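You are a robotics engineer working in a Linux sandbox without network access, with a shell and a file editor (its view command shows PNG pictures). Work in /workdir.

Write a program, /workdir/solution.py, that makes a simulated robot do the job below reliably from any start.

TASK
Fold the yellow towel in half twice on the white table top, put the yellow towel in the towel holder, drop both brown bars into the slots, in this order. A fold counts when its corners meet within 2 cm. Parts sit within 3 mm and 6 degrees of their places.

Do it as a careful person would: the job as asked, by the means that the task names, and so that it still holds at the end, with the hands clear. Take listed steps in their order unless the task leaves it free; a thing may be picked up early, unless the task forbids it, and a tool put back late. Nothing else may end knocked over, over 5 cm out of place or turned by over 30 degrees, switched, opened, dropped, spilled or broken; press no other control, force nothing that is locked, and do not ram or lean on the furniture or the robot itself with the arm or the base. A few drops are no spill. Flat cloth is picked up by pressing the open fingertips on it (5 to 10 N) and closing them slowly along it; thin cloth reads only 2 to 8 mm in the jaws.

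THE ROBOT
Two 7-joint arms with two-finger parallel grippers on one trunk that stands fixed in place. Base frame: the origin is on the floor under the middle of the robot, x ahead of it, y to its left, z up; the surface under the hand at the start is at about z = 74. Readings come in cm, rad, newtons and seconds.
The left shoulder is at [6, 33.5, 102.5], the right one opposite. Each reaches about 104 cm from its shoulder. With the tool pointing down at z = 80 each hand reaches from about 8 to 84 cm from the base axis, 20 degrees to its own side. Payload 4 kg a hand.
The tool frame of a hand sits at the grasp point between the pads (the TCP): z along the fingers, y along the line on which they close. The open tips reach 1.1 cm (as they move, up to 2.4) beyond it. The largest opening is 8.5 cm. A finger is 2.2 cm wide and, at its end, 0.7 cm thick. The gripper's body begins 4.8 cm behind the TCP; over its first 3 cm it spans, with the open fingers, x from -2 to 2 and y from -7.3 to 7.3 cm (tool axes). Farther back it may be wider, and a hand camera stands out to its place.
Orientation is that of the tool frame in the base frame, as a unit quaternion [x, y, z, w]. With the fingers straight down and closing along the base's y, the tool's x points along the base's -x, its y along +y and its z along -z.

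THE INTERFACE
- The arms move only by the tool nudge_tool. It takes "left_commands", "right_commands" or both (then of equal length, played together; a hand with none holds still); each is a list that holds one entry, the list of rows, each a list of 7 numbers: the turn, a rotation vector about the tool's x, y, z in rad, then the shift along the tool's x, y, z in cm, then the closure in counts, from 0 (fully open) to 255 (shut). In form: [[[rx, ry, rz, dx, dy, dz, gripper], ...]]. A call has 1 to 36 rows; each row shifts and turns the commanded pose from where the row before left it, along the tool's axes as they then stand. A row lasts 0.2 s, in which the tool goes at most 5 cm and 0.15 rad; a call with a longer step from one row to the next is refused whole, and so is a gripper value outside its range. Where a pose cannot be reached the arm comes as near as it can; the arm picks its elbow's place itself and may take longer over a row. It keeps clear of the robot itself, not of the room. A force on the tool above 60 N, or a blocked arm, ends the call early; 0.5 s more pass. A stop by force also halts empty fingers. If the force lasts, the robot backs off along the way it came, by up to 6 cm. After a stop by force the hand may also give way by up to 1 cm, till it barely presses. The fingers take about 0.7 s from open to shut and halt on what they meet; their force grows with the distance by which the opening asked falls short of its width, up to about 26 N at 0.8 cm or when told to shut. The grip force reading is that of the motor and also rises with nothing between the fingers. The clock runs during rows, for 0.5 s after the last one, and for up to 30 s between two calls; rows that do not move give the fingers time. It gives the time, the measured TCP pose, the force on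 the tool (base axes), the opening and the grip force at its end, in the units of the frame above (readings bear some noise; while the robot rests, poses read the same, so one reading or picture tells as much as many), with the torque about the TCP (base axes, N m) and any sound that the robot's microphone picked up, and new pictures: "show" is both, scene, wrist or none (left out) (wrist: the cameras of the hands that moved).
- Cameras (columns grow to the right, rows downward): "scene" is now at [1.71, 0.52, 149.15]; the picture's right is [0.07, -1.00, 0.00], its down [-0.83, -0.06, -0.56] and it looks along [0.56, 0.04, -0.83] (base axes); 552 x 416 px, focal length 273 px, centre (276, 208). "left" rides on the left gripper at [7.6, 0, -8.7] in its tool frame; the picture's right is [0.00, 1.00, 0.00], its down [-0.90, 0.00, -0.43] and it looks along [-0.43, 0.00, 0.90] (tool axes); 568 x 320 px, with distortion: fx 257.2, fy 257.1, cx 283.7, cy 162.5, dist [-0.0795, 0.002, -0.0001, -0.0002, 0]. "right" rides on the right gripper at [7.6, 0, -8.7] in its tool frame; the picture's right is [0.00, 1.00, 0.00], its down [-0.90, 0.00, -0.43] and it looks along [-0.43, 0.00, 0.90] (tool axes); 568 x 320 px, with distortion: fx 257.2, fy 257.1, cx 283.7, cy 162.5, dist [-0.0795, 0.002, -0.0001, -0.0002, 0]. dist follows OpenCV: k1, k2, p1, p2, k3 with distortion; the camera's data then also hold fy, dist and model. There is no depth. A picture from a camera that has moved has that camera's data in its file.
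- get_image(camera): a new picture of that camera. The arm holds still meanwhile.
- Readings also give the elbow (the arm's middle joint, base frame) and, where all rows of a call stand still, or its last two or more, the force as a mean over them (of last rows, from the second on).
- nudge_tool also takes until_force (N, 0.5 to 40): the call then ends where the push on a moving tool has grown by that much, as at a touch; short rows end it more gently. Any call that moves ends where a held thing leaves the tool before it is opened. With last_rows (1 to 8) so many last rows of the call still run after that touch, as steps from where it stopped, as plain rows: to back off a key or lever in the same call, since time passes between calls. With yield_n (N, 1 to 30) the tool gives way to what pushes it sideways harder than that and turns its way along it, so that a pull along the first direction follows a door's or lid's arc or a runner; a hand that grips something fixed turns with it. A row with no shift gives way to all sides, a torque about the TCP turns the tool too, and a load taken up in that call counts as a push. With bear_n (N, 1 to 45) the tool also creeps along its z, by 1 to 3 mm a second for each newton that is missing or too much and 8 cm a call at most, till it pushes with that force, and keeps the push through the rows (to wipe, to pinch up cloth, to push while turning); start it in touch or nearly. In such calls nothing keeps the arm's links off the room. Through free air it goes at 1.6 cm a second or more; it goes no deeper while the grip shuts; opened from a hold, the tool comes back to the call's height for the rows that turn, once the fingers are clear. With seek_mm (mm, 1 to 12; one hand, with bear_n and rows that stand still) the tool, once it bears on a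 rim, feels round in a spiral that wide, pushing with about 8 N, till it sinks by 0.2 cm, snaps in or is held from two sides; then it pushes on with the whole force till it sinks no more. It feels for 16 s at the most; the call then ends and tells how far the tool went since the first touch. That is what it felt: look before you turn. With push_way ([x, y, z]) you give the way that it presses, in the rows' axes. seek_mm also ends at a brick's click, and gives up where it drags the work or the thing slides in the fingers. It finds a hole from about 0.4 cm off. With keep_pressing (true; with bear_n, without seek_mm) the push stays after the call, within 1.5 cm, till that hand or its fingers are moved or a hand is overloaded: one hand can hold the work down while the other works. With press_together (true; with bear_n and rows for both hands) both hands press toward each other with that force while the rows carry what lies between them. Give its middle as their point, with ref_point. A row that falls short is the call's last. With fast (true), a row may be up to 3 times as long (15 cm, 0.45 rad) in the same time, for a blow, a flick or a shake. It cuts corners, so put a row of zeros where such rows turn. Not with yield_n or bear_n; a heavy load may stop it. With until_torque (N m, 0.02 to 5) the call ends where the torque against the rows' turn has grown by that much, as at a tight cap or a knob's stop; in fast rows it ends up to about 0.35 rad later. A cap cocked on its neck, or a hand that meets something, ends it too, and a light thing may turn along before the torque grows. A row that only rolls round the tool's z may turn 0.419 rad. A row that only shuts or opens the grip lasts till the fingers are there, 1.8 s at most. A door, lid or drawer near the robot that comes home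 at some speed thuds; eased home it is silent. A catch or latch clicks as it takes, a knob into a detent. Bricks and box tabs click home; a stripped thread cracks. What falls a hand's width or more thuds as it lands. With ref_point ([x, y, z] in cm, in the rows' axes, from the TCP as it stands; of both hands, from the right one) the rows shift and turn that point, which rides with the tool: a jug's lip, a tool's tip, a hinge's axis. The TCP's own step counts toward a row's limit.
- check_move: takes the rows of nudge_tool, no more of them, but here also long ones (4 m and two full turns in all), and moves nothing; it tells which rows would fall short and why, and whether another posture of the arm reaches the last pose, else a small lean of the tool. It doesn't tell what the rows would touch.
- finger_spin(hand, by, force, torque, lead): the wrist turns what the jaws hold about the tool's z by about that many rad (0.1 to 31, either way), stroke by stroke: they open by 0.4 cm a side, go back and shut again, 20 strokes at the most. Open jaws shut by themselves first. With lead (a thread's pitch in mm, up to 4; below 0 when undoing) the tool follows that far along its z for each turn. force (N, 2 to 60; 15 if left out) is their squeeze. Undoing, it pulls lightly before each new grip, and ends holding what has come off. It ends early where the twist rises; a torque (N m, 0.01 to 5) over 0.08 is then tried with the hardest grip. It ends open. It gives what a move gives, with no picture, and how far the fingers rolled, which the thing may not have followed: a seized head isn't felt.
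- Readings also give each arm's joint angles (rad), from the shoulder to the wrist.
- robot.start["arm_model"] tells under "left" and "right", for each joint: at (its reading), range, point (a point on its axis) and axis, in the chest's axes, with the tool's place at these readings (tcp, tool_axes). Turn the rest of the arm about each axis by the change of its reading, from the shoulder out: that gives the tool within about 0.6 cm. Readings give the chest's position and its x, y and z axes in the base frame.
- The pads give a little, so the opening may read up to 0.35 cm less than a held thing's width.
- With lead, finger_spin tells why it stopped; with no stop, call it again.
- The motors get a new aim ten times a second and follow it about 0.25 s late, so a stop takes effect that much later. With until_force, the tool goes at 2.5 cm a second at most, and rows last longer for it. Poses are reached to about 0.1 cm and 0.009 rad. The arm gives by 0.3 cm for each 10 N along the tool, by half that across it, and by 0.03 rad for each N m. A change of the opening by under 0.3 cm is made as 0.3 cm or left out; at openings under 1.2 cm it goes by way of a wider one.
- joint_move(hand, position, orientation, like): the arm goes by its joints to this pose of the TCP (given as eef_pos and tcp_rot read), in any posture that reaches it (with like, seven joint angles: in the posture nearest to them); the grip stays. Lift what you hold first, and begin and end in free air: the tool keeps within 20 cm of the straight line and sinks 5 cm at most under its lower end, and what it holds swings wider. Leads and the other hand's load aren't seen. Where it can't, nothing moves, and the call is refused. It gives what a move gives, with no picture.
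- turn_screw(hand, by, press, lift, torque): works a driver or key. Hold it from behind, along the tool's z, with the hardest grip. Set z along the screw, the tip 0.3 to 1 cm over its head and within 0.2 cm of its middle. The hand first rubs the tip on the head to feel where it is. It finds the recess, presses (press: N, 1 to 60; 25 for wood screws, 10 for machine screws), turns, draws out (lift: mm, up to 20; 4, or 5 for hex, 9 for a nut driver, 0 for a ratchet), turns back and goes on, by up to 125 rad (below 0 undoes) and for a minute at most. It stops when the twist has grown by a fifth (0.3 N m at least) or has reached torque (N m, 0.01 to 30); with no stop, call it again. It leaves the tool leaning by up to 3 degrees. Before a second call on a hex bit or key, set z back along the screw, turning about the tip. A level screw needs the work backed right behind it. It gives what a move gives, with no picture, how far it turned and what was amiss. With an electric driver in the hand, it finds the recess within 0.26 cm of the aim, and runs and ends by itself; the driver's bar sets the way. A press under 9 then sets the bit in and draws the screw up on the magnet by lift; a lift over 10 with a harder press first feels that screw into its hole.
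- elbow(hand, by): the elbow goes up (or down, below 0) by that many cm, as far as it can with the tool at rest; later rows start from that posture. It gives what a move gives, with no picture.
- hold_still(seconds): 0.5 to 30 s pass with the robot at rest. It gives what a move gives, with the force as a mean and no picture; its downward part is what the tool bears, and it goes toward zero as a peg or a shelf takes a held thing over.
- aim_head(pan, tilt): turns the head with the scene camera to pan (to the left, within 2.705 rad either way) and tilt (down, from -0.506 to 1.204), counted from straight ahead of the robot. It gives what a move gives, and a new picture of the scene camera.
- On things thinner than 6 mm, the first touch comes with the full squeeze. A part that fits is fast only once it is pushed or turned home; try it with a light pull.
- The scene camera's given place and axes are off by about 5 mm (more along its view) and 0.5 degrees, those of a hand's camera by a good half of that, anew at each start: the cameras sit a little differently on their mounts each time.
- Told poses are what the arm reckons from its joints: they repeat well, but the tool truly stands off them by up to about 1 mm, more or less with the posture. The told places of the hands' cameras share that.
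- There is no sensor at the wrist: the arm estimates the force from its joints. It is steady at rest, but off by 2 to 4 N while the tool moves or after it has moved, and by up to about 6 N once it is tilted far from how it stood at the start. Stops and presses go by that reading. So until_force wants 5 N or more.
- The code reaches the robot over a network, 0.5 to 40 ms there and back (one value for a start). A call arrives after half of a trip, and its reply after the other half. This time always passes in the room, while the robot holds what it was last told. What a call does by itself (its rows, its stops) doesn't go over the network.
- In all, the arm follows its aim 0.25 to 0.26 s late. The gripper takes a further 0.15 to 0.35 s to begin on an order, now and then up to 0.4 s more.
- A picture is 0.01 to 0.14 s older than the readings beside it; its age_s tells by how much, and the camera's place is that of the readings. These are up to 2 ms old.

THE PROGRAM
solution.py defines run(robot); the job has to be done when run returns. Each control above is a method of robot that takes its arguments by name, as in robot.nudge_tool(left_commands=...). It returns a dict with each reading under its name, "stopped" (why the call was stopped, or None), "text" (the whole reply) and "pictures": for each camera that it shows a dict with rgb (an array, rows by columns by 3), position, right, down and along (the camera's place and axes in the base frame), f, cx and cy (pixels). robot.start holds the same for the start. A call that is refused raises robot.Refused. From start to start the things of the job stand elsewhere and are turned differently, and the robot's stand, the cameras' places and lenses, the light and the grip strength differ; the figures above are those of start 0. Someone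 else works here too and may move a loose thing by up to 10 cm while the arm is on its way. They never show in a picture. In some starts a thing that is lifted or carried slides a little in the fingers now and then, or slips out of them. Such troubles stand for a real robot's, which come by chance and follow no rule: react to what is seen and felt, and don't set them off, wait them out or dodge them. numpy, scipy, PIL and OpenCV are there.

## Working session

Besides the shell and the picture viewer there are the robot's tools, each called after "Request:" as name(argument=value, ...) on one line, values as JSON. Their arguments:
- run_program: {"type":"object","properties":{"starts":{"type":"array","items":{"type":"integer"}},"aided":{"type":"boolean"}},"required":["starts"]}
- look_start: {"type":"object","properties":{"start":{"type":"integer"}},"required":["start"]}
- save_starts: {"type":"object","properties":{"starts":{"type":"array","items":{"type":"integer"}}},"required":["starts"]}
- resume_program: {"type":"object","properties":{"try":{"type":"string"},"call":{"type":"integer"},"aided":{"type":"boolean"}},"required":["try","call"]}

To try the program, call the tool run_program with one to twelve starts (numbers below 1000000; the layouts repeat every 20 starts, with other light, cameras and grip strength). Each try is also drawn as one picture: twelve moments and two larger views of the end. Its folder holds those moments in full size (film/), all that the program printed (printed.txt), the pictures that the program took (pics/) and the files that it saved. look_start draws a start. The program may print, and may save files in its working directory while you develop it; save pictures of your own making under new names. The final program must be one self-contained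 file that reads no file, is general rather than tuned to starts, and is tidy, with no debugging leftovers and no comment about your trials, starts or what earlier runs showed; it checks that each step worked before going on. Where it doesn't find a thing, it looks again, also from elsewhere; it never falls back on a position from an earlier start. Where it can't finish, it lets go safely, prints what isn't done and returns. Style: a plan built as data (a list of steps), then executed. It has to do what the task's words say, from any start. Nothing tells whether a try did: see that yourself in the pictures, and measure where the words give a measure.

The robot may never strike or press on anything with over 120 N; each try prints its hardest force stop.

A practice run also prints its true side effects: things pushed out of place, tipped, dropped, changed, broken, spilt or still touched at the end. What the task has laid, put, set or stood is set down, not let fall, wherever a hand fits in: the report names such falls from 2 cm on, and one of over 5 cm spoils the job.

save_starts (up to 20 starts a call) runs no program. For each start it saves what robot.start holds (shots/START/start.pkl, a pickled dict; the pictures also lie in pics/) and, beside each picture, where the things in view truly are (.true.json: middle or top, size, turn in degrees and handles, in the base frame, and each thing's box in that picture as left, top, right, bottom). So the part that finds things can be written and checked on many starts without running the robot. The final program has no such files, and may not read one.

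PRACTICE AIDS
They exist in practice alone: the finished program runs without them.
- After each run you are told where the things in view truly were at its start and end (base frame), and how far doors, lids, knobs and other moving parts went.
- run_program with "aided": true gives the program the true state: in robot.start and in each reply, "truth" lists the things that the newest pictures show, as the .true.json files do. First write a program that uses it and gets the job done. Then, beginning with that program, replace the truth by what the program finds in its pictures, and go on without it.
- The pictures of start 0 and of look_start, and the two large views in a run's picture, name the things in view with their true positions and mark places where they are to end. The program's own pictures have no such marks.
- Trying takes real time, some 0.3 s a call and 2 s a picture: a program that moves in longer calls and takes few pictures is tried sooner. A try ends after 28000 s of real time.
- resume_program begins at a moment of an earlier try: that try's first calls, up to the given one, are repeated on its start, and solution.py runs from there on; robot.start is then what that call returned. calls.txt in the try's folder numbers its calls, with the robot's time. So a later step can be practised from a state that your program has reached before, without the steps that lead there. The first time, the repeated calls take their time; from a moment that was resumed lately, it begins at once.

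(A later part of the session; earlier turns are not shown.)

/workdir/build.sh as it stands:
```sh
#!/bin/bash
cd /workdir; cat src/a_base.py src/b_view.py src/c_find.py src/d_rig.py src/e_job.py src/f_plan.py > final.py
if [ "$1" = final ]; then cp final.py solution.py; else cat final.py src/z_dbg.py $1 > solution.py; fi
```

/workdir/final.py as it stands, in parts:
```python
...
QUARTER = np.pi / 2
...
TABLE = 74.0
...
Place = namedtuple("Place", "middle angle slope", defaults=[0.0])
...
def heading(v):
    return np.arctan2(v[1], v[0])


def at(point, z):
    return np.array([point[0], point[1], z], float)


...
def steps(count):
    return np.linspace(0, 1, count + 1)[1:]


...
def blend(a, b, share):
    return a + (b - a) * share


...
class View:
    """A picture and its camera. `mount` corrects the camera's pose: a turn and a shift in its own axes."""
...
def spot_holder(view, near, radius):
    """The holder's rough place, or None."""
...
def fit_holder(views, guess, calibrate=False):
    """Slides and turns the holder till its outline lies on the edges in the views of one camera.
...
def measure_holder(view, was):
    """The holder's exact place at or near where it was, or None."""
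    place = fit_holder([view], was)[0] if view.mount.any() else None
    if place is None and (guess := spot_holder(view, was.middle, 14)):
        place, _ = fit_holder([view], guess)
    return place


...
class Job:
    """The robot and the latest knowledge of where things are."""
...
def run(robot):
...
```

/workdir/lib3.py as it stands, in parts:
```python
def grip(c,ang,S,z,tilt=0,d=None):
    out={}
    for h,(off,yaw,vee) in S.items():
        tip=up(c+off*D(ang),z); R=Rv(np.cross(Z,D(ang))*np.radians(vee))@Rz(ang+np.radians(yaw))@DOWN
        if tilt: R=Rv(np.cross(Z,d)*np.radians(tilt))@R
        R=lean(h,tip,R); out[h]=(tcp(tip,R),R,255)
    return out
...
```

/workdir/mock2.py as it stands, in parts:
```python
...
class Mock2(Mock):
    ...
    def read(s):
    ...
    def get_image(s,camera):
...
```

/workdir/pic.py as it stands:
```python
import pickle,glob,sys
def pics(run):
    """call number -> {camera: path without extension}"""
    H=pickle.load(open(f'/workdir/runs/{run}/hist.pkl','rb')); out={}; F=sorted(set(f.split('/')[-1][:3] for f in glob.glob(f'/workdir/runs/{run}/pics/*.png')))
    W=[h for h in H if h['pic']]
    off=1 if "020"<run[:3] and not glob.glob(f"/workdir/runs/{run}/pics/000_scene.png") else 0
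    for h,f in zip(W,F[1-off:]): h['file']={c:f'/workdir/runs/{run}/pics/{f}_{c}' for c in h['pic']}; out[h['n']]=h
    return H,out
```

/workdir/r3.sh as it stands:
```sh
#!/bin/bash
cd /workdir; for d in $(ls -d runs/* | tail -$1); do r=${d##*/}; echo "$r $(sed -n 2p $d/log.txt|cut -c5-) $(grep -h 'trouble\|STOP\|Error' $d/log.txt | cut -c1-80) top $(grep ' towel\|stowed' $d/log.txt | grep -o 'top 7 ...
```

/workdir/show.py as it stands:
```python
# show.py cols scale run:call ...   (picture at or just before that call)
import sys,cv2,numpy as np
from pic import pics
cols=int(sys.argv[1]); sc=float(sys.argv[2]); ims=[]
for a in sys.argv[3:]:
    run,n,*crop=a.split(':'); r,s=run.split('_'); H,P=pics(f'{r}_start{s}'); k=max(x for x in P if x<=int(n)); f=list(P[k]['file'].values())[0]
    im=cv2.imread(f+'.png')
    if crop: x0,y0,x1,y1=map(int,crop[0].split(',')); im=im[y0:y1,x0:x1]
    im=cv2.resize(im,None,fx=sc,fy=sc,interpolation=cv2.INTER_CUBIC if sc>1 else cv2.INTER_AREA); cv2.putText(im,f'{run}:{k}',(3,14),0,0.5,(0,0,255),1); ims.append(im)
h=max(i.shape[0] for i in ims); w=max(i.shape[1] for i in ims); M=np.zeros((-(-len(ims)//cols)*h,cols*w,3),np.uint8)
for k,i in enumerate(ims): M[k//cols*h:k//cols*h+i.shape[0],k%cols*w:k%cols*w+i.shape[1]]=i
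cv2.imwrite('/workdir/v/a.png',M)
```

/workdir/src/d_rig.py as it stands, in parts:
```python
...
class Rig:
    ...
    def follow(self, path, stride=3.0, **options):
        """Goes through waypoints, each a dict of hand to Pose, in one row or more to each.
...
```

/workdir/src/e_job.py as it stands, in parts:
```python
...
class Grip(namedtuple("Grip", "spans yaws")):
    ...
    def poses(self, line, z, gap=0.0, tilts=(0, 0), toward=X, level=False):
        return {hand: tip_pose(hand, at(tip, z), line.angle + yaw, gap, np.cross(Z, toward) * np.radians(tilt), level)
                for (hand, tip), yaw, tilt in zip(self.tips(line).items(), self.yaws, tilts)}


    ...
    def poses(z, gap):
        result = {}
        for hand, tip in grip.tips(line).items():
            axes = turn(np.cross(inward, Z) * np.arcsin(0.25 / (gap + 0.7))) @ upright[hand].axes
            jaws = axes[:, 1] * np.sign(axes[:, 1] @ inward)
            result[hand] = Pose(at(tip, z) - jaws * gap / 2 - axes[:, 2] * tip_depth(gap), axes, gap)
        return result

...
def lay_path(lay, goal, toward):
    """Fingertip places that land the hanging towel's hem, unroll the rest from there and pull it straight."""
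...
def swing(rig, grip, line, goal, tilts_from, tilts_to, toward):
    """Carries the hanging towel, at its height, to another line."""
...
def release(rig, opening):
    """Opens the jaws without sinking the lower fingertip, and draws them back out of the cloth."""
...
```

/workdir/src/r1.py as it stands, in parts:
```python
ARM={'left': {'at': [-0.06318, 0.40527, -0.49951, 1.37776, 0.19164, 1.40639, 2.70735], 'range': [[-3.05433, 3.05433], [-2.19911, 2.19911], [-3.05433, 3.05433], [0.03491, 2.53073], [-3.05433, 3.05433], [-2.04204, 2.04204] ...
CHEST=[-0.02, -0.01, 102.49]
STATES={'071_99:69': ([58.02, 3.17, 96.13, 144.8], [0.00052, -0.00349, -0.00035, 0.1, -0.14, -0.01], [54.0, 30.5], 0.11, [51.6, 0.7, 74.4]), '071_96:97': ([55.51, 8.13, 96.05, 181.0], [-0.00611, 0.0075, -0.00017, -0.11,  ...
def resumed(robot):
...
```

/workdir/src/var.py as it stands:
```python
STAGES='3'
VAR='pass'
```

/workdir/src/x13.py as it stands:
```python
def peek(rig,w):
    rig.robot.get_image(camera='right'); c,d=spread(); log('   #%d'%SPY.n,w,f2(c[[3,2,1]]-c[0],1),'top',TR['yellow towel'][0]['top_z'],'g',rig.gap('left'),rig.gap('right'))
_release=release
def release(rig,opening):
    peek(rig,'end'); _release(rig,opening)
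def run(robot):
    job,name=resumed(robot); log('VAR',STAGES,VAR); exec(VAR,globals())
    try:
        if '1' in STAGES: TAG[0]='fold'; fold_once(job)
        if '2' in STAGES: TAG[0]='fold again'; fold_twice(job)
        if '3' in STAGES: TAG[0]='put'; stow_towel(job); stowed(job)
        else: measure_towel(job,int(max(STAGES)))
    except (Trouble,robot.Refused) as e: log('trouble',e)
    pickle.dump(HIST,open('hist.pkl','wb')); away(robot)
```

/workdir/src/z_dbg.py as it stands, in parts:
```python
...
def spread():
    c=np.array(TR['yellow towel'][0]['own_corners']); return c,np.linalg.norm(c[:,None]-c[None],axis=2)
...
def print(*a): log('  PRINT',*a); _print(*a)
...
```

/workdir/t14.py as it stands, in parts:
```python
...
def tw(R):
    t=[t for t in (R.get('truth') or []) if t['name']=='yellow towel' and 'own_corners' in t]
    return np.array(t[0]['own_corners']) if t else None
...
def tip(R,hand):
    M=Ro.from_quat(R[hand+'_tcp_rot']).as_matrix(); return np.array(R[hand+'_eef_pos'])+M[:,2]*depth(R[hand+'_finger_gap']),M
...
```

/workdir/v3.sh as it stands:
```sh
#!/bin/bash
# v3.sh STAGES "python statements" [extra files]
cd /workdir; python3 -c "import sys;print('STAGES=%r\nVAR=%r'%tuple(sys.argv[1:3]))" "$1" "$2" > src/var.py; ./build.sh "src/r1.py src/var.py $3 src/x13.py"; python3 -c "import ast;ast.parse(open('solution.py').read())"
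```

```bash
cd /workdir && cat > mkres3.py <<'EOF'
# mkres3.py run_start:call ... (unaided runs) -> header; job knowledge recomputed from the run's pictures
import sys,pickle,json,glob,numpy as np,cv2
import final as F
def load(f):
    p=json.load(open(f[:-4]+'.json')); p['rgb']=cv2.imread(f)[...,::-1]; return p
def knowledge(d):
    fs=sorted(glob.glob(d+'/pics/*.png')); left=[f for f in fs if 'left' in f and '000_' not in f]
    g=F.spot_holder(F.View(load([f for f in fs if 'scene' in f][1])),(50,25),25) or F.spot_holder(F.View(load(left[0])),(50,30),25)
    g=F.measure_holder(F.View(load(left[0])),g)
    return F.fit_holder([F.View(load(f)) for f in left[1:5]],g,calibrate=True)
if __name__=='__main__':
    S=pickle.load(open('shots/0/start.pkl','rb')); T={}
    for a in sys.argv[1:]:
        name,n=a.split(':'); r,s=name.split('_'); d=f'runs/{r}_start{s}'; pl,m=knowledge(d)
        t=float(open(d+'/calls.txt').read().split('\n')[int(n)-1].split()[1])
        T[a]=(t,m.round(5).tolist(),pl.middle[:2].round(2).tolist(),round(float(np.degrees(pl.angle)),2))
    print('ARM=%r\nCHEST=%r\nSTATES=%r'%(S['arm_model'],S['chest position'],T))
    print('''def resumed(robot):
    global SPY
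    robot.start.setdefault('arm_model',ARM); robot.start.setdefault('chest position',CHEST)
    SPY=Spy(robot); job=Job(SPY)
    name=min(STATES,key=lambda k:abs(STATES[k][0]-robot.start['t'])); _,m,h,a=STATES[name]
    job.rig.mounts['left']=np.array(m); job.holder=Place(at(h,TABLE),np.radians(a))
    job.towel=job.bench=at(job.holder.middle+[np.clip(50-h[0],-1.5,7),-30.5,0],TABLE); log(name); return job,name
''')
EOF
head -3 runs/075_start200/calls.txt; cat runs/075_start200/pics/010_left.json | cut -c1-400; python3 mkres3.py 075_200:65 > src/r1.py; grep STATES= src/r1.py; ./v3.sh 3 "pass"
```

```text
1 3.7 s joint_move
2 4.7 s hold_still
3 4.8 s get_image
{"position": [45.99, 25.62, 102.75], "right": [-0.5061, 0.8625, 0.0067], "down": [0.7767, 0.4524, 0.4382], "along": [0.375, 0.227, -0.8989], "f": 257.2, "cx": 283.7, "cy": 162.5, "fy": 257.1, "dist": [-0.0795, 0.002, -0.0001, -0.0002, 0], "model": "radial", "age_s": 0.086}
STATES={'075_200:65': (135.0, [-5e-05, -0.00613, 0.00412, 0.43591, 0.04684, 0.2751], [59.13, 35.68], -0.03)}
```

Request:
resume_program(try="075_start200", call=65, aided=true)

```text
start 200: the program ran to its end; ended at 200 s after 33 calls; force stops 0; side effects: none; picture: runs/076_start200/film.png
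truly, at the start (base frame, cm): yellow towel middle [60.0, -1.5, 74.1], its own corners [[74.6, 19.3, 74.1], [45.4, 19.3, 74.1], [45.4, -22.1, 74.1], [74.7, -22.4, 74.1]], 99% lying open; white table top top [73.5, -21.5, 74.0], turned 90.0 degrees; towel holder top [59.0, 35.5, 74.8], turned 90.0 degrees; holder bar middle [58.5, -27.9, 75.0], turned -179.0 degrees; holder bar middle [60.3, -37.7, 75.0], turned 179.0 degrees; towel holder middle [59.0, 35.5, 77.0], turned -90.0 degrees; teal mailer left inner wall middle [53.5, -43.8, 74.1], turned to 0.0 degrees (shut 90.0, open 0.0); teal mailer left wall top middle [53.5, -46.7, 74.1], turned to 0.0 degrees (shut 90.0, open 0.0); teal mailer left outer wall middle [53.5, -49.7, 74.1], turned to -0.0 degrees (shut 90.0, open 0.0); teal mailer left front ear middle [45.6, -50.4, 74.1], turned to -0.0 degrees (shut 90.0, open 0.0); teal mailer left back ear middle [61.4, -50.4, 74.1], turned to 0.0 degrees (shut 90.0, open 0.0)
truly, at the end (base frame, cm): yellow towel middle [59.2, 35.4, 75.8], its own corners [[49.0, 41.5, 75.8], [48.6, 39.2, 74.9], [49.6, 41.3, 74.9], [49.3, 41.4, 75.3]], 20% lying open; towel holder top [59.0, 35.5, 74.8], turned 90.0 degrees; towel holder middle [59.0, 35.5, 77.0], turned -90.0 degrees
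truly, parts that move: teal mailer left inner wall turns from 90 (shut) to 0 (open) degrees: 0 at the start, 0 to 0 on the way, 0 at the end; teal mailer left wall top turns from 90 (shut) to 0 (open) degrees: 0 at the start, 0 to 0 on the way, 0 at the end; teal mailer left outer wall turns from 90 (shut) to 0 (open) degrees: -0 at the start, -0 to -0 on the way, -0 at the end; teal mailer left front ear turns from 90 (shut) to 0 (open) degrees: -0 at the start, -0 to -0 on the way, -0 at the end; teal mailer left back ear turns from 90 (shut) to 0 (open) degrees: 0 at the start, 0 to 0 on the way, 0 at the end; teal mailer front wall turns from 90 (shut) to 0 (open) degrees: 0 at the start, 0 to 0 on the way, 0 at the end; teal mailer right front ear turns from 90 (shut) to 0 (open) degrees: -0 at the start, -0 to -0 on the way, -0 at the end; teal mailer right outer wall turns from 90 (shut) to 0 (open) degrees: -0 at the start, -0 to -0 on the way, -0 at the end
```

```bash
cd /workdir && cat runs/076*/log.txt; python3 t17.py 076
```

```text
075_200:65
VAR 3 pass
 #4 towel sides [20.5,14.9,21.5,15.1] mid-err [-0.0,-0.0] own [[0.3,-0.2,-0.3],[0.7,-0.2,-0.7],[0.0,-1.5,-0.8]] F1 0.5 1.5 M 1.7 top 75.6
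   #12 gaps 0.76 0.72 29.3 23.2
   #14 hang [[0.2,-0.5,-0.1],[0.4,-0.9,-0.2],[-0.3,-2.8,1.3]] gaps 0.72 0.68 27.4 22.8
   #16 left hand out of reach, approached as far as the arm can: row 1
   #22 end [[0.4,0.0,-0.5],[0.7,-0.1,-0.8],[-0.2,-1.8,-0.9]] top 79.9 g 0.72 0.68
 #28 holder [0.14,0.19] -0.00 -90.0 [59.0,35.5]
 #28 stowed True M 2.5 mid [0.2,-0.1] top 78.2
076_start200 075_200:65
    T  in [1.8 1.8 1.1 1.5] len [6.4 4.9 6.2 6.2] g0.76/0.72 take [0.4 0.6 0.6 0.6] y [0.0 -0.1 -1.8] x [0.4 0.7 -0.2] M 2.0
```

```bash
cd /workdir && ls runs/076_start200/pics | grep png | tr '\n' ' '; python3 show.py 2 1.1 076_200:4 076_200:12 076_200:14 076_200:20 076_200:22 076_200:28
```

```text
083_left.png 088_left.png 091_left.png 097_right.png 099_right.png 105_left.png 109_right.png 116_left.png 121_right.png 122_scene.png [ WARN:0@0.020] global loadsave.cpp:275 findDecoder imread_('/workdir/runs/076_start200/pics/091_right.png'): can't open/read file: check file path/integrity
Traceback (most recent call last):
  File "/workdir/show.py", line 9, in <module>
    im=cv2.resize(im,None,fx=sc,fy=sc,interpolation=cv2.INTER_CUBIC if sc>1 else cv2.INTER_AREA); cv2.putText(im,f'{run}:{k}',(3,14),0,0.5,(0,0,255),1); ims.append(im)
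cv2.error: OpenCV(4.12.0) /io/opencv/modules/imgproc/src/resize.cpp:4208: error: (-215:Assertion failed) !ssize.empty() in function 'resize'
```

View /workdir/v/a.png

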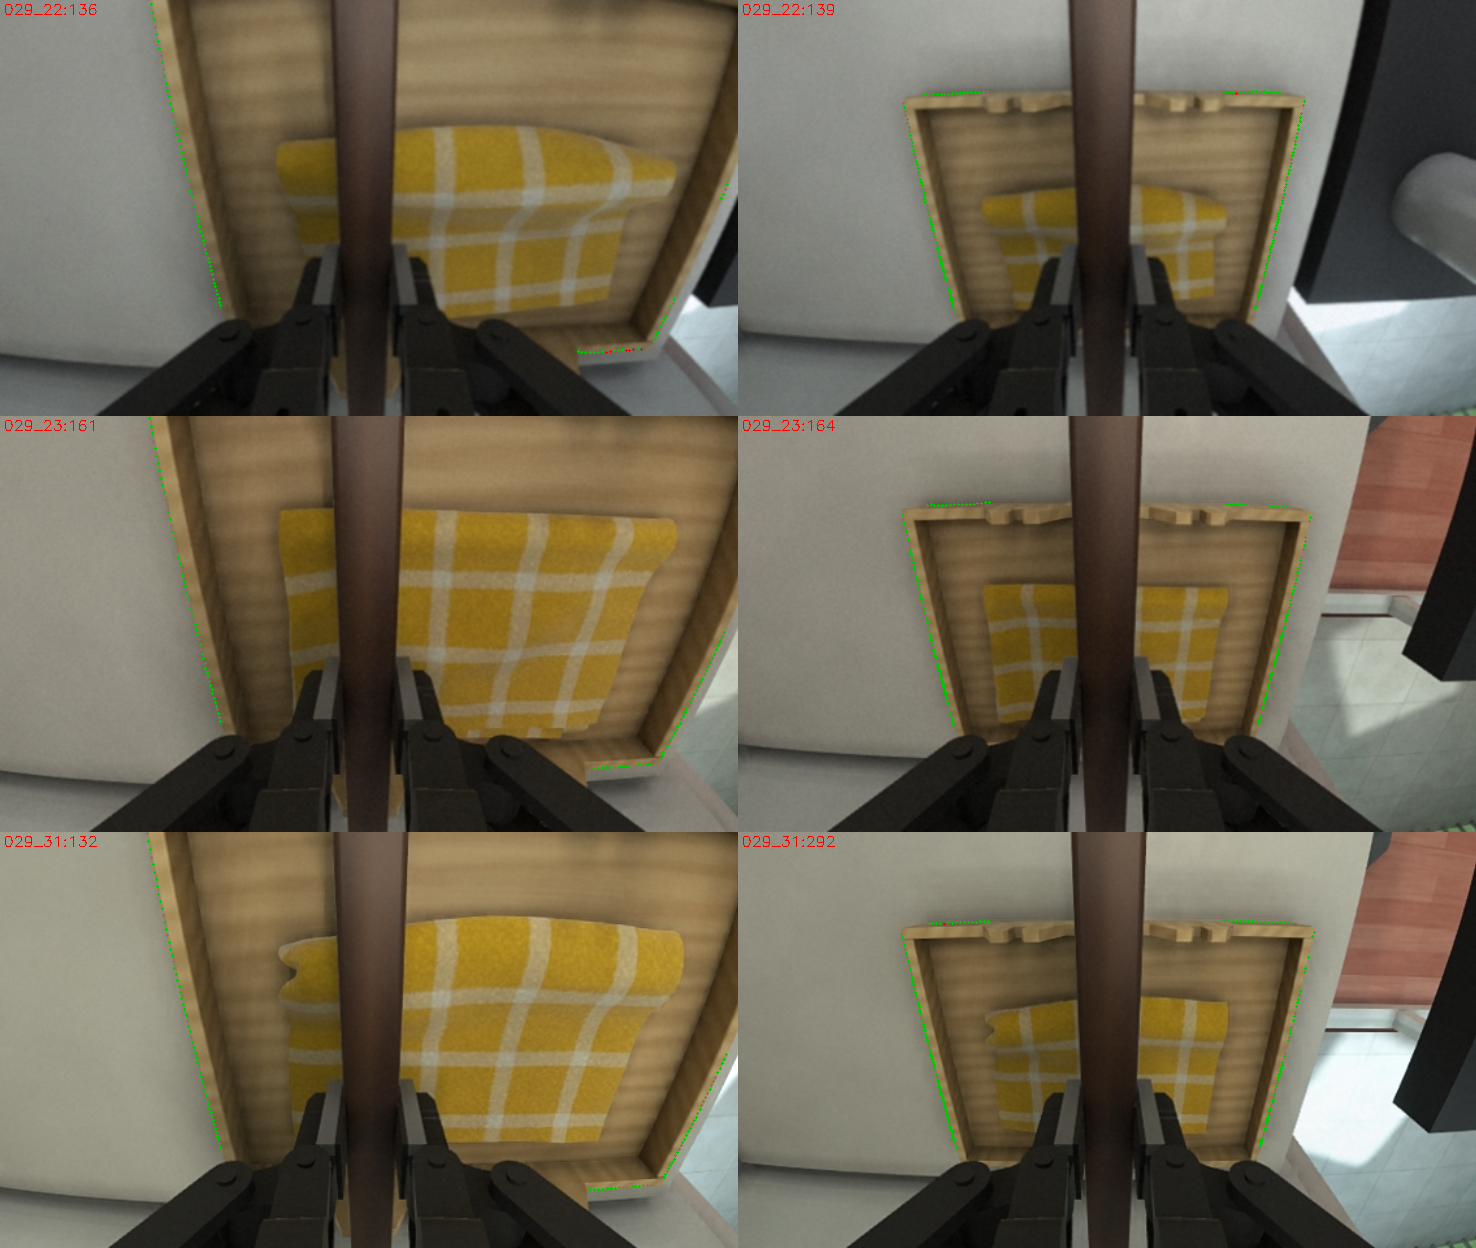

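```bash
cd /workdir && cat > sh2.py <<'EOF'
# sh2.py cols scale run_start:file[:crop] ...
import sys,cv2,numpy as np,glob
cols=int(sys.argv[1]); sc=float(sys.argv[2]); ims=[]
for a in sys.argv[3:]:
    run,n,*crop=a.split(':'); r,s=run.split('_'); d=f'runs/{r}_start{s}'
    f=glob.glob(f'{d}/film/{n[1:]}*.png')[0] if n[0]=='f' else glob.glob(f'{d}/pics/{int(n):03d}*.png')[0]
    im=cv2.imread(f)
    if crop: x0,y0,x1,y1=map(int,crop[0].split(',')); im=im[y0:y1,x0:x1]
    im=cv2.resize(im,None,fx=sc,fy=sc,interpolation=cv2.INTER_CUBIC if sc>1 else cv2.INTER_AREA); cv2.putText(im,f'{run}:{n}',(3,14),0,0.5,(0,0,255),1); ims.append(im)
h=max(i.shape[0] for i in ims); w=max(i.shape[1] for i in ims); M=np.zeros((-(-len(ims)//cols)*h,cols*w,3),np.uint8)
for k,i in enumerate(ims): M[k//cols*h:k//cols*h+i.shape[0],k%cols*w:k%cols*w+i.shape[1]]=i
cv2.imwrite('/workdir/v/a.png',M)
EOF
python3 sh2.py 2 1.1 076_200:88 076_200:97 076_200:99 076_200:105 076_200:109 076_200:116
```

```text
(no output)
```

View /workdir/v/a.png

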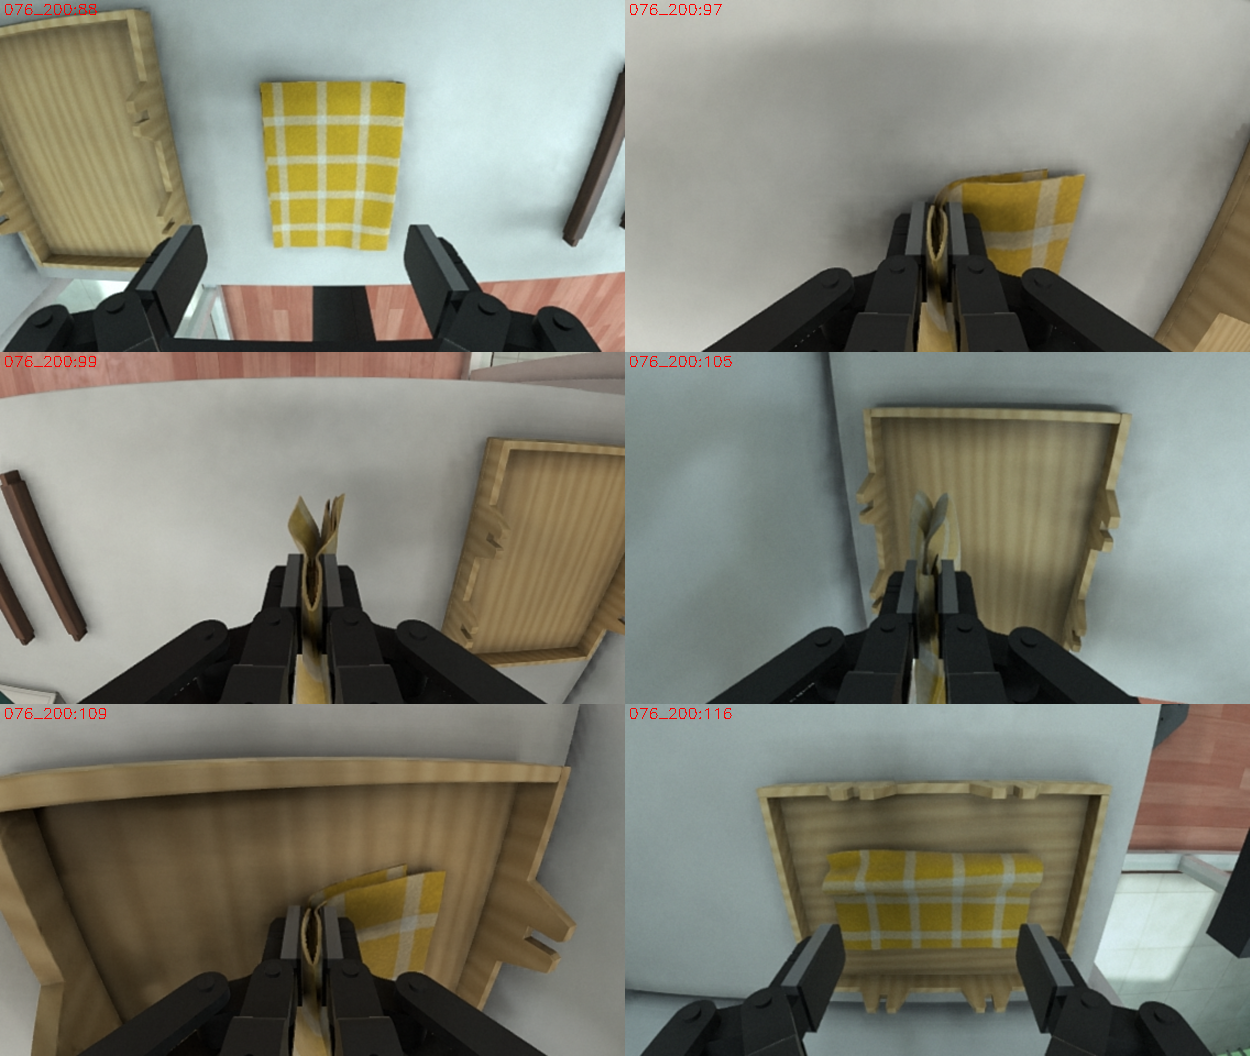

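```bash
cd /workdir && cat > t30.py <<'EOF'
import sys,pickle,glob,numpy as np
from t14 import tw,tip
def f(v): return '['+' '.join('%4.1f'%x for x in v)+']'
def M(e): return np.linalg.norm(e[:,None]-e[None],axis=2).max()
for run in sys.argv[1:]:
  for d in sorted(glob.glob(f'runs/{run}_start*'),key=lambda d:int(d.split('start')[1])):
    H=pickle.load(open(d+'/hist.pkl','rb')); S=[(h['tag'],tw(h['r']),h) for h in H if h['pic'] and tw(h['r']) is not None]
    F2=[(c,h) for t,c,h in S if 'again' in t]; T=[(c,h) for t,c,h in S if 'put' in t]
    if not F2: continue
    hang=[(c,h) for c,h in F2 if c[:,2].min()>77]; laid=F2[-1][0]; s=d[5:].replace('start','').ljust(8)
    if hang: c,h=hang[-1]; s+=' hangz '+f(tip(h['r'],'right')[0][2]-c[:,2])+' g%.2f'%h['r']['right_finger_gap']
    s+=' laid y'+f((laid-laid[0])[[3,2,1],1])+' z'+f(laid[[0,3,2,1],2]-74)+' M%.1f'%M(laid)
    th=[c for c,h in T if c[:,2].min()>80]
    if th: e=T[-1][0]; s+=' Thang z'+f((th[0]-th[0][0])[[3,2,1],2])+' end y'+f((e-e[0])[[3,2,1],1])+' M%.1f'%M(e)
    print(s)
EOF
python3 t30.py 068 069 070 071
```

```text
068_68   laid y[-1.3 -1.7 -1.8] z[ 4.4  1.1  4.3  4.4] M4.2
069_68   laid y[-0.2 -2.1 -2.1] z[ 4.3  1.2  4.3  4.4] M4.6Traceback (most recent call last):
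  File "/workdir/t30.py", line 11, in <module>
    if hang: c,h=hang[-1]; s+=' hangz '+f(tip(h['r'],'right')[0][2]-c[:,2])+' g%.2f'%h['r']['right_finger_gap']
                                          ~~~^^^^^^^^^^^^^^^^
  File "/workdir/t14.py", line 8, in tip
    M=Ro.from_quat(R[hand+'_tcp_rot']).as_matrix(); return np.array(R[hand+'_eef_pos'])+M[:,2]*depth(R[hand+'_finger_gap']),M
                   ~^^^^^^^^^^^^^^^^^
KeyError: 'right_tcp_rot'
```

```bash
cd /workdir && python3 - <<'EOF'
s=open('t30.py').read()
s=s.replace("S=[(h['tag'],tw(h['r']),h) for h in H if h['pic'] and tw(h['r']) is not None]","S=[(h['tag'],tw(h['r']),H[i-1]) for i,h in enumerate(H) if h['pic'] and tw(h['r']) is not None]")
open('t30.py','w').write(s)
EOF
python3 t30.py 067 070 071; ls runs | cut -d_ -f1 | uniq -c | awk '$1>3{printf $2":"$1" "}'
```

```text
067_60   hangz [11.7 11.9 12.0 12.1] g0.49 laid y[ 0.2 -0.2 -1.6] z[ 0.2  0.2  0.1  0.1] M1.8 Thang z[-1.7 -1.7 -0.3] end y[ 1.0  0.9 -1.1] M2.8
067_61   hangz [11.7 11.8 11.9 12.1] g0.48 laid y[ 0.5  0.0 -0.6] z[ 0.6  0.4  0.2  0.1] M1.3 Thang z[-0.7 -0.6 -0.8] end y[ 0.4  0.0  0.0] M0.8
067_62   hangz [10.4 11.8 11.4 10.5] g0.58 laid y[ 0.0  1.2  0.5] z[ 0.6  0.4  0.2  0.1] M1.8 Thang z[-0.2 -1.8 -2.7] end y[-0.6  0.7  0.8] M1.8
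067_63   hangz [10.2 10.2 10.2 12.1] g0.53 laid y[ 1.8 -0.3 -0.7] z[ 0.6  0.4  0.2  0.1] M3.0 Thang z[-2.6 -1.3 -0.5] end y[ 2.8  1.2 -0.6] M4.1
067_64   hangz [10.8 12.0 12.2 12.4] g0.65 laid y[ 1.6  1.0  0.4] z[ 0.6  0.5  0.2  0.1] M1.8 Thang z[-2.0 -1.8 -2.2] end y[ 0.3  0.3  0.3] M1.2
067_65   hangz [11.7 11.8 11.8 12.0] g0.55 laid y[ 0.1 -0.3 -0.9] z[ 0.5  0.4  0.2  0.1] M1.1 Thang z[-0.2 -0.2 -0.2] end y[ 0.0 -0.1 -0.3] M0.5
067_66   hangz [11.7 10.2 10.1 12.2] g0.47 laid y[ 0.5 -1.6 -2.0] z[ 0.3  0.1  0.2  0.1] M2.5 Thang z[-1.6 -0.1 -0.2] end y[ 0.4 -0.6 -0.5] M2.3
067_67   laid y[ 3.2 -0.7 -0.8] z[ 0.3  2.6  0.1  0.1] M17.3
067_68   laid y[ 1.5  0.0 -1.0] z[ 0.2  0.1  0.3  0.1] M4.2
067_69   hangz [11.9 12.2 12.2 12.2] g0.48 laid y[ 0.2 -0.2 -0.7] z[ 0.3  0.2  0.2  0.1] M2.0 Thang z[-0.2 -0.3 -0.4] end y[ 0.0  0.0 -0.1] M1.7
067_70   hangz [10.4 10.7 11.0 12.1] g0.59 laid y[ 1.9  0.8  0.2] z[ 0.4  0.5  0.2  0.1] M2.6 Thang z[-2.5 -1.9 -2.3] end y[ 2.0  1.1  1.3] M2.5
067_71   hangz [10.1 11.4 11.4 10.2] g0.53 laid y[ 0.1  0.5  0.4] z[ 0.6  0.4  0.2  0.1] M1.3 Thang z[-0.5 -1.0 -1.5] end y[ 0.2 -0.4 -0.3] M1.1
070_80   hangz [13.4 13.1 13.4 13.3] g0.45 laid y[-0.2 -0.5 -1.3] z[ 0.6  0.4  0.2  0.1] M1.4 Thang z[-0.1  0.0 -0.2] end y[-0.1 -0.1 -0.5] M0.7
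070_81   hangz [13.3 13.3 13.4 13.4] g0.39 laid y[-0.2 -0.4 -1.1] z[ 0.6  0.4  0.2  0.1] M1.2 Thang z[-0.1 -0.2 -0.3] end y[-0.2 -0.3 -0.4] M0.6
070_82   hangz [13.3 13.2 13.3 13.2] g0.44 laid y[-0.2 -0.2 -1.0] z[ 0.6  0.4  0.2  0.1] M1.1 Thang z[-0.1 -0.2 -0.3] end y[-0.3 -0.4 -0.3] M0.7
070_83   hangz [13.3 13.4 13.4 13.5] g0.43 laid y[ 0.0 -0.4 -0.9] z[ 0.8  0.5  0.2  0.1] M1.1 Thang z[-0.3 -0.3 -0.6] end y[ 0.0 -0.2 -0.3] M0.8
070_84   hangz [11.6 13.3 13.4 13.8] g0.36 laid y[ 1.6  0.9  0.5] z[ 0.6  0.3  0.2  0.1] M2.1 Thang z[-1.7 -1.7 -1.6] end y[ 1.6  0.7  0.4] M2.0
070_85   hangz [11.4 13.3 13.4 13.6] g0.36 laid y[ 1.7  1.1  0.4] z[ 0.3  0.4  0.3  0.1] M2.3 Thang z[-1.8 -1.7 -1.0] end y[ 1.9  1.8  0.7] M2.7
070_86   hangz [13.1 13.1 13.3 13.2] g0.35 laid y[-0.1 -0.5 -1.3] z[ 0.6  0.4  0.2  0.1] M1.4 Thang z[-0.1  0.0 -0.2] end y[-0.1 -0.2 -0.5] M0.7
070_87   hangz [13.4 13.2 13.4 13.4] g0.45 laid y[-0.2 -0.3 -1.0] z[ 0.6  0.4  0.2  0.1] M1.1 Thang z[-0.1 -0.2 -0.3] end y[-0.1 -0.1 -1.8] M1.9
070_88   hangz [13.2 13.3 13.3 13.2] g0.43 laid y[ 0.0 -0.2 -2.0] z[ 0.4  0.2  0.1  0.1] M2.6 Thang z[ 0.0  0.0 -0.1] end y[-0.3 -0.3 -1.9] M2.6
070_89   hangz [13.2 13.3 13.4 13.4] g0.41 laid y[-0.1 -0.5 -1.3] z[ 0.6  0.4  0.3  0.1] M1.4 Thang z[-0.3 -0.3 -0.6] end y[-0.2 -0.1 -0.2] M0.6
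070_90   laid y[ 7.2 -3.5  1.4] z[ 0.2  0.1  0.1  0.1] M18.4
070_91   hangz [11.6 13.5 13.4 13.6] g0.44 laid y[ 1.6  1.0  0.8] z[ 0.4  0.4  0.2  0.1] M2.1 Thang z[-1.7 -1.8 -1.8] end y[ 1.7  1.6  1.5] M2.1
071_92   hangz [13.2 13.2 13.4 13.3] g0.40 laid y[-0.2 -0.2 -1.2] z[ 0.7  0.4  0.3  0.1] M1.3 Thang z[-0.1 -0.1  0.0] end y[ 0.0  0.0 -0.5] M0.9
071_93   hangz [13.3 13.1 13.4 13.3] g0.44 laid y[-0.2 -0.4 -1.3] z[ 0.6  0.4  0.2  0.1] M1.4 Thang z[ 0.1  0.1  0.2] end y[-0.2 -0.3 -0.6] M0.8
071_94   hangz [13.5 13.3 13.5 13.5] g0.43 laid y[-0.2 -0.3 -1.1] z[ 0.6  0.4  0.2  0.1] M1.2 Thang z[-0.1 -0.2 -0.4] end y[ 0.0 -0.1 -0.3] M0.7
071_95   hangz [13.3 13.3 13.4 13.4] g0.40 laid y[-0.2 -0.4 -1.0] z[ 0.6  0.4  0.2  0.1] M1.1 Thang z[ 0.0 -0.1 -0.4] end y[-0.2 -0.3 -0.4] M0.6
071_96   hangz [13.2 13.2 13.5 13.6] g0.39 laid y[ 0.1 -0.2 -1.3] z[ 0.5  0.4  0.2  0.1] M1.6 Thang z[-1.8 -1.8 -1.9] end y[ 1.5  1.3  0.7] M1.9
071_97   hangz [13.2 13.2 13.4 13.3] g0.40 laid y[-0.1 -0.4 -1.1] z[ 0.6  0.4  0.2  0.1] M1.2 Thang z[-0.2 -0.2 -0.3] end y[-0.2 -0.2 -0.5] M0.7
071_98   hangz [13.2 13.3 13.4 13.6] g0.48 laid y[ 0.4  0.1 -0.4] z[ 0.6  0.5  0.2  0.1] M1.0 Thang z[-0.3 -0.3 -0.9] end y[ 0.0 -0.2 -0.1] M0.7
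071_99   hangz [13.3 13.2 13.4 13.4] g0.39 laid y[-0.2 -0.4 -1.1] z[ 0.6  0.4  0.2  0.1] M1.2 Thang z[-0.2 -0.2 -0.4] end y[ 0.0 -0.2 -1.8] M2.6
071_100  hangz [13.2 13.1 13.4 13.3] g0.35 laid y[-0.1 -0.5 -1.2] z[ 0.6  0.4  0.3  0.1] M1.3 Thang z[ 0.1  0.2  0.1] end y[-0.1 -0.3 -0.5] M0.8
071_101  hangz [13.4 13.3 13.4 13.3] g0.48 laid y[-0.2 -0.4 -0.8] z[ 0.6  0.4  0.2  0.1] M0.9 Thang z[ 0.0 -0.1 -0.4] end y[-0.1 -0.1 -0.2] M0.6
071_102  hangz [13.4 13.3 13.3 13.3] g0.49 laid y[-0.2 -0.4 -1.0] z[ 0.6  0.4  0.2  0.1] M1.2 Thang z[ 0.1 -0.1 -0.4] end y[-0.1 -0.1 -0.3] M0.6
071_103  hangz [13.2 12.9 13.3 13.3] g0.40 laid y[-0.2 -0.3 -1.3] z[ 0.6  0.4  0.3  0.1] M1.4 Thang z[-0.1 -0.1 -0.2] end y[ 0.0  0.0 -0.4] M0.6
004:4 005:4 008:4 009:12 010:6 011:12 012:12 013:12 014:12 015:12 020:12 029:12 056:12 061:12 067:12 070:12 071:12 075:10 
```

```bash
cd /workdir && python3 mkres3.py 075_200:42 075_200:65 > src/r1.py; ./v3.sh 23 "pass"
```

```text
(no output)
```

Request:
resume_program(try="075_start200", call=42, aided=true)

```text
start 200: the program ran to its end; ended at 199 s after 56 calls; force stops 0; side effects: none; picture: runs/077_start200/film.png
truly, at the start (base frame, cm): yellow towel middle [60.0, -1.5, 74.1], its own corners [[74.6, 19.3, 74.1], [45.4, 19.3, 74.1], [45.4, -22.1, 74.1], [74.7, -22.4, 74.1]], 99% lying open; white table top top [73.5, -21.5, 74.0], turned 90.0 degrees; towel holder top [59.0, 35.5, 74.8], turned 90.0 degrees; holder bar middle [58.5, -27.9, 75.0], turned -179.0 degrees; holder bar middle [60.3, -37.7, 75.0], turned 179.0 degrees; towel holder middle [59.0, 35.5, 77.0], turned -90.0 degrees; teal mailer left inner wall middle [53.5, -43.8, 74.1], turned to 0.0 degrees (shut 90.0, open 0.0); teal mailer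 left wall top middle [53.5, -46.7, 74.1], turned to 0.0 degrees (shut 90.0, open 0.0); teal mailer left outer wall middle [53.5, -49.7, 74.1], turned to -0.0 degrees (shut 90.0, open 0.0); teal mailer left front ear middle [45.6, -50.4, 74.1], turned to -0.0 degrees (shut 90.0, open 0.0); teal mailer left back ear middle [61.4, -50.4, 74.1], turned to 0.0 degrees (shut 90.0, open 0.0)
truly, at the end (base frame, cm): yellow towel middle [58.7, 35.1, 75.7], its own corners [[48.6, 41.3, 75.6], [48.7, 41.2, 74.9], [49.1, 41.0, 75.1], [48.9, 41.2, 75.2]], 21% lying open; towel holder top [59.0, 35.5, 74.8], turned 90.0 degrees; towel holder middle [59.0, 35.5, 77.0], turned -90.0 degrees
truly, parts that move: teal mailer left inner wall turns from 90 (shut) to 0 (open) degrees: 0 at the start, 0 to 0 on the way, 0 at the end; teal mailer left wall top turns from 90 (shut) to 0 (open) degrees: 0 at the start, 0 to 0 on the way, 0 at the end; teal mailer left outer wall turns from 90 (shut) to 0 (open) degrees: -0 at the start, -0 to -0 on the way, -0 at the end; teal mailer left front ear turns from 90 (shut) to 0 (open) degrees: -0 at the start, -0 to -0 on the way, -0 at the end; teal mailer left back ear turns from 90 (shut) to 0 (open) degrees: 0 at the start, 0 to 0 on the way, 0 at the end; teal mailer front wall turns from 90 (shut) to 0 (open) degrees: 0 at the start, 0 to 0 on the way, 0 at the end; teal mailer right front ear turns from 90 (shut) to 0 (open) degrees: -0 at the start, -0 to -0 on the way, -0 at the end; teal mailer right outer wall turns from 90 (shut) to 0 (open) degrees: -0 at the start, -0 to -0 on the way, -0 at the end
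```

```bash
cd /workdir && ./v3.sh 23 "SECOND_LAY=SECOND_LAY._replace(tilts_last=(15,45))"
```

```text
(no output)
```

Request:
resume_program(try="075_start200", call=42, aided=true)

```text
start 200: the program ran to its end; ended at 206 s after 56 calls; force stops 0; side effects: none; picture: runs/078_start200/film.png
truly, at the start (base frame, cm): yellow towel middle [60.0, -1.5, 74.1], its own corners [[74.6, 19.3, 74.1], [45.4, 19.3, 74.1], [45.4, -22.1, 74.1], [74.7, -22.4, 74.1]], 99% lying open; white table top top [73.5, -21.5, 74.0], turned 90.0 degrees; towel holder top [59.0, 35.5, 74.8], turned 90.0 degrees; holder bar middle [58.5, -27.9, 75.0], turned -179.0 degrees; holder bar middle [60.3, -37.7, 75.0], turned 179.0 degrees; towel holder middle [59.0, 35.5, 77.0], turned -90.0 degrees; teal mailer left inner wall middle [53.5, -43.8, 74.1], turned to 0.0 degrees (shut 90.0, open 0.0); teal mailer left wall top middle [53.5, -46.7, 74.1], turned to 0.0 degrees (shut 90.0, open 0.0); teal mailer left outer wall middle [53.5, -49.7, 74.1], turned to -0.0 degrees (shut 90.0, open 0.0); teal mailer left front ear middle [45.6, -50.4, 74.1], turned to -0.0 degrees (shut 90.0, open 0.0); teal mailer left back ear middle [61.4, -50.4, 74.1], turned to 0.0 degrees (shut 90.0, open 0.0)
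truly, at the end (base frame, cm): yellow towel middle [59.2, 34.5, 75.4], its own corners [[48.8, 41.3, 75.4], [49.3, 40.6, 74.9], [49.4, 41.3, 75.0], [49.2, 41.4, 75.2]], 24% lying open; towel holder top [59.0, 35.5, 74.8], turned 90.0 degrees; towel holder middle [59.0, 35.5, 77.0], turned -90.0 degrees
truly, parts that move: teal mailer left inner wall turns from 90 (shut) to 0 (open) degrees: 0 at the start, 0 to 0 on the way, 0 at the end; teal mailer left wall top turns from 90 (shut) to 0 (open) degrees: 0 at the start, 0 to 0 on the way, 0 at the end; teal mailer left outer wall turns from 90 (shut) to 0 (open) degrees: -0 at the start, -0 to -0 on the way, -0 at the end; teal mailer left front ear turns from 90 (shut) to 0 (open) degrees: -0 at the start, -0 to -0 on the way, -0 at the end; teal mailer left back ear turns from 90 (shut) to 0 (open) degrees: 0 at the start, 0 to 0 on the way, 0 at the end; teal mailer left lid wing turns from 90 (shut) to 0 (open) degrees: 0 at the start, 0 to 0 on the way, 0 at the end; teal mailer front wall turns from 90 (shut) to 0 (open) degrees: 0 at the start, 0 to 0 on the way, 0 at the end; teal mailer right front ear turns from 90 (shut) to 0 (open) degrees: -0 at the start, -0 to -0 on the way, -0 at the end
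```

```bash
cd /workdir && ./r3.sh 2
```

```text
077_start200 23 pass  top 75.4 75.6 78.6 
   #14 hang [[0.8,0.2,-0.1],[0.9,-26.2,-0.1],[0.4,-26.5,0.1]] gaps 0.48 0.48 8.9 6.1
   #16 hang [[0.4,-0.2,0.1],[0.4,-1.3,0.1],[-0.1,-1.5,0.2]] gaps 0.48 0.48 8.5 6.4
   #19 end [[0.5,-0.2,-0.2],[0.8,-0.4,-0.4],[0.2,-0.8,-0.5]] top 76.2 g 0.48 0.53
   #37 hang [[0.6,-0.2,-0.2],[0.8,-0.7,-0.2],[0.5,-1.4,-0.5]] gaps 0.72 0.72 29.1 26.8
   #45 end [[0.4,-0.1,-0.4],[0.6,-0.2,-0.5],[0.2,-0.1,-0.7]] top 79.9 g 0.72 0.72
    F2 lat R  0.22/ 0.01 L  0.22 in 1.4/0.7 g0.48/0.53 take [1.5 2.0 1.9 1.4] y [-0.2 -0.4 -0.8] x [0.5 0.8 0.2] M 1.0
    T  in [2.3 2.1 1.5 1.8] len [6.3 5.5 5.9 6.1] g0.79/0.76 take [-0.1 -0.4 -0.4 -0.4] y [-0.1 -0.2 -0.1] x [0.4 0.6 0.2] M 0.8
078_start200 23 SECOND_LAY=SECOND_LAY._replace(tilts_last=(15,45))  top 75.4 75.9 77.6 
   #14 hang [[0.8,0.1,-0.1],[0.8,-26.3,-0.1],[0.4,-26.6,0.1]] gaps 0.48 0.53 8.4 7.6
   #16 hang [[0.4,-0.4,-0.2],[0.5,-1.2,-0.1],[0.0,-1.3,0.2]] gaps 0.48 0.53 8.6 7.0
   #19 end [[0.4,0.0,-0.2],[0.7,-0.2,-0.3],[0.1,-1.2,-0.5]] top 76.1 g 0.48 0.48
   #37 hang [[0.4,-0.1,-0.2],[0.7,-0.4,-0.3],[0.7,-0.9,-0.2]] gaps 0.65 0.76 27.4 32.9
   #45 end [[0.5,0.2,-0.2],[0.7,0.1,-0.4],[0.5,-0.5,-0.5]] top 79.9 g 0.65 0.72
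    F2 lat R  0.21/-0.00 L  0.21 in 1.4/0.7 g0.48/0.53 take [1.5 2.0 1.8 1.4] y [0.0 -0.2 -1.2] x [0.4 0.7 0.1] M 1.3
    T  in [1.8 1.7 1.1 1.4] len [6.5 5.3 6.3 6.5] g0.65/0.79 take [0.3 0.2 0.3 0.1] y [0.2 0.1 -0.5] x [0.5 0.7 0.5] M 0.9
01:33:51
```

```bash
cd /workdir && cat > src/x18.py <<'EOF'
def lay_down(rig, grip, line, lay, goal, toward):
    path = lay_path(lay, goal, toward)
    first, last = np.array(lay.tilts_first), np.array(lay.tilts_last)
    line = swing(rig, grip, line, Place(path[0][0], heading(toward) + QUARTER), first, first, toward)
    lead_in = [(blend(line.middle, path[0][0], share), 0) for share in steps(4)]
    rows=[grip.poses(Place(point, line.angle), point[2], tilts=blend(first, last, share ** 2), toward=toward) for point, share in lead_in + path]
    for i in range(0,len(rows),3):
        rig.follow(rows[i:i+3]); rig.robot.get_image(camera='right'); c,d=spread(); t=rig.tip('right')
        log('   step #%d'%SPY.n,'tip',f2([t[1],t[2]-74],1),'y',f2(c[[0,3,2,1],1],1),'z',f2(c[[0,3,2,1],2]-74,1),'x',f2(c[[0,3,2,1],0]-t[0],1))
    release(rig, lay.release)
EOF
./v3.sh 2 "pass" src/x18.py
```

```text
(no output)
```

Request:
resume_program(try="075_start200", call=42, aided=true)

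```text
start 200: the program ran to its end; ended at 151 s after 53 calls; force stops 0; side effects: none; picture: runs/079_start200/film.png
truly, at the start (base frame, cm): yellow towel middle [60.0, -1.5, 74.1], its own corners [[74.6, 19.3, 74.1], [45.4, 19.3, 74.1], [45.4, -22.1, 74.1], [74.7, -22.4, 74.1]], 99% lying open; white table top top [73.5, -21.5, 74.0], turned 90.0 degrees; towel holder top [59.0, 35.5, 74.8], turned 90.0 degrees; holder bar middle [58.5, -27.9, 75.0], turned -179.0 degrees; holder bar middle [60.3, -37.7, 75.0], turned 179.0 degrees; towel holder middle [59.0, 35.5, 77.0], turned -90.0 degrees; teal mailer left inner wall middle [53.5, -43.8, 74.1], turned to 0.0 degrees (shut 90.0, open 0.0); teal mailer left wall top middle [53.5, -46.7, 74.1], turned to 0.0 degrees (shut 90.0, open 0.0); teal mailer left outer wall middle [53.5, -49.7, 74.1], turned to -0.0 degrees (shut 90.0, open 0.0); teal mailer left front ear middle [45.6, -50.4, 74.1], turned to -0.0 degrees (shut 90.0, open 0.0); teal mailer left back ear middle [61.4, -50.4, 74.1], turned to 0.0 degrees (shut 90.0, open 0.0)
truly, at the end (base frame, cm): yellow towel middle [56.7, 5.8, 74.4], its own corners [[46.5, 13.2, 74.6], [46.7, 12.1, 74.1], [47.1, 12.9, 74.2], [46.7, 12.9, 74.4]], 27% lying open; white table top top [73.5, -21.5, 74.0], turned 90.0 degrees; towel holder top [59.0, 35.5, 74.8], turned 90.0 degrees; holder bar middle [58.5, -27.9, 75.0], turned -179.0 degrees; holder bar middle [60.3, -37.7, 75.0], turned 179.0 degrees; towel holder middle [59.0, 35.5, 77.0], turned -90.0 degrees
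truly, parts that move: teal mailer left inner wall turns from 90 (shut) to 0 (open) degrees: 0 at the start, 0 to 0 on the way, 0 at the end; teal mailer left wall top turns from 90 (shut) to 0 (open) degrees: 0 at the start, 0 to 0 on the way, 0 at the end; teal mailer left outer wall turns from 90 (shut) to 0 (open) degrees: -0 at the start, -0 to -0 on the way, -0 at the end; teal mailer left front ear turns from 90 (shut) to 0 (open) degrees: -0 at the start, -0 to -0 on the way, -0 at the end; teal mailer left back ear turns from 90 (shut) to 0 (open) degrees: 0 at the start, 0 to 0 on the way, 0 at the end; teal mailer left lid wing turns from 90 (shut) to 0 (open) degrees: 0 at the start, 0 to 0 on the way, 0 at the end; teal mailer front wall turns from 90 (shut) to 0 (open) degrees: 0 at the start, 0 to 0 on the way, 0 at the end; teal mailer right front ear turns from 90 (shut) to 0 (open) degrees: -0 at the start, -0 to -0 on the way, -0 at the end
```

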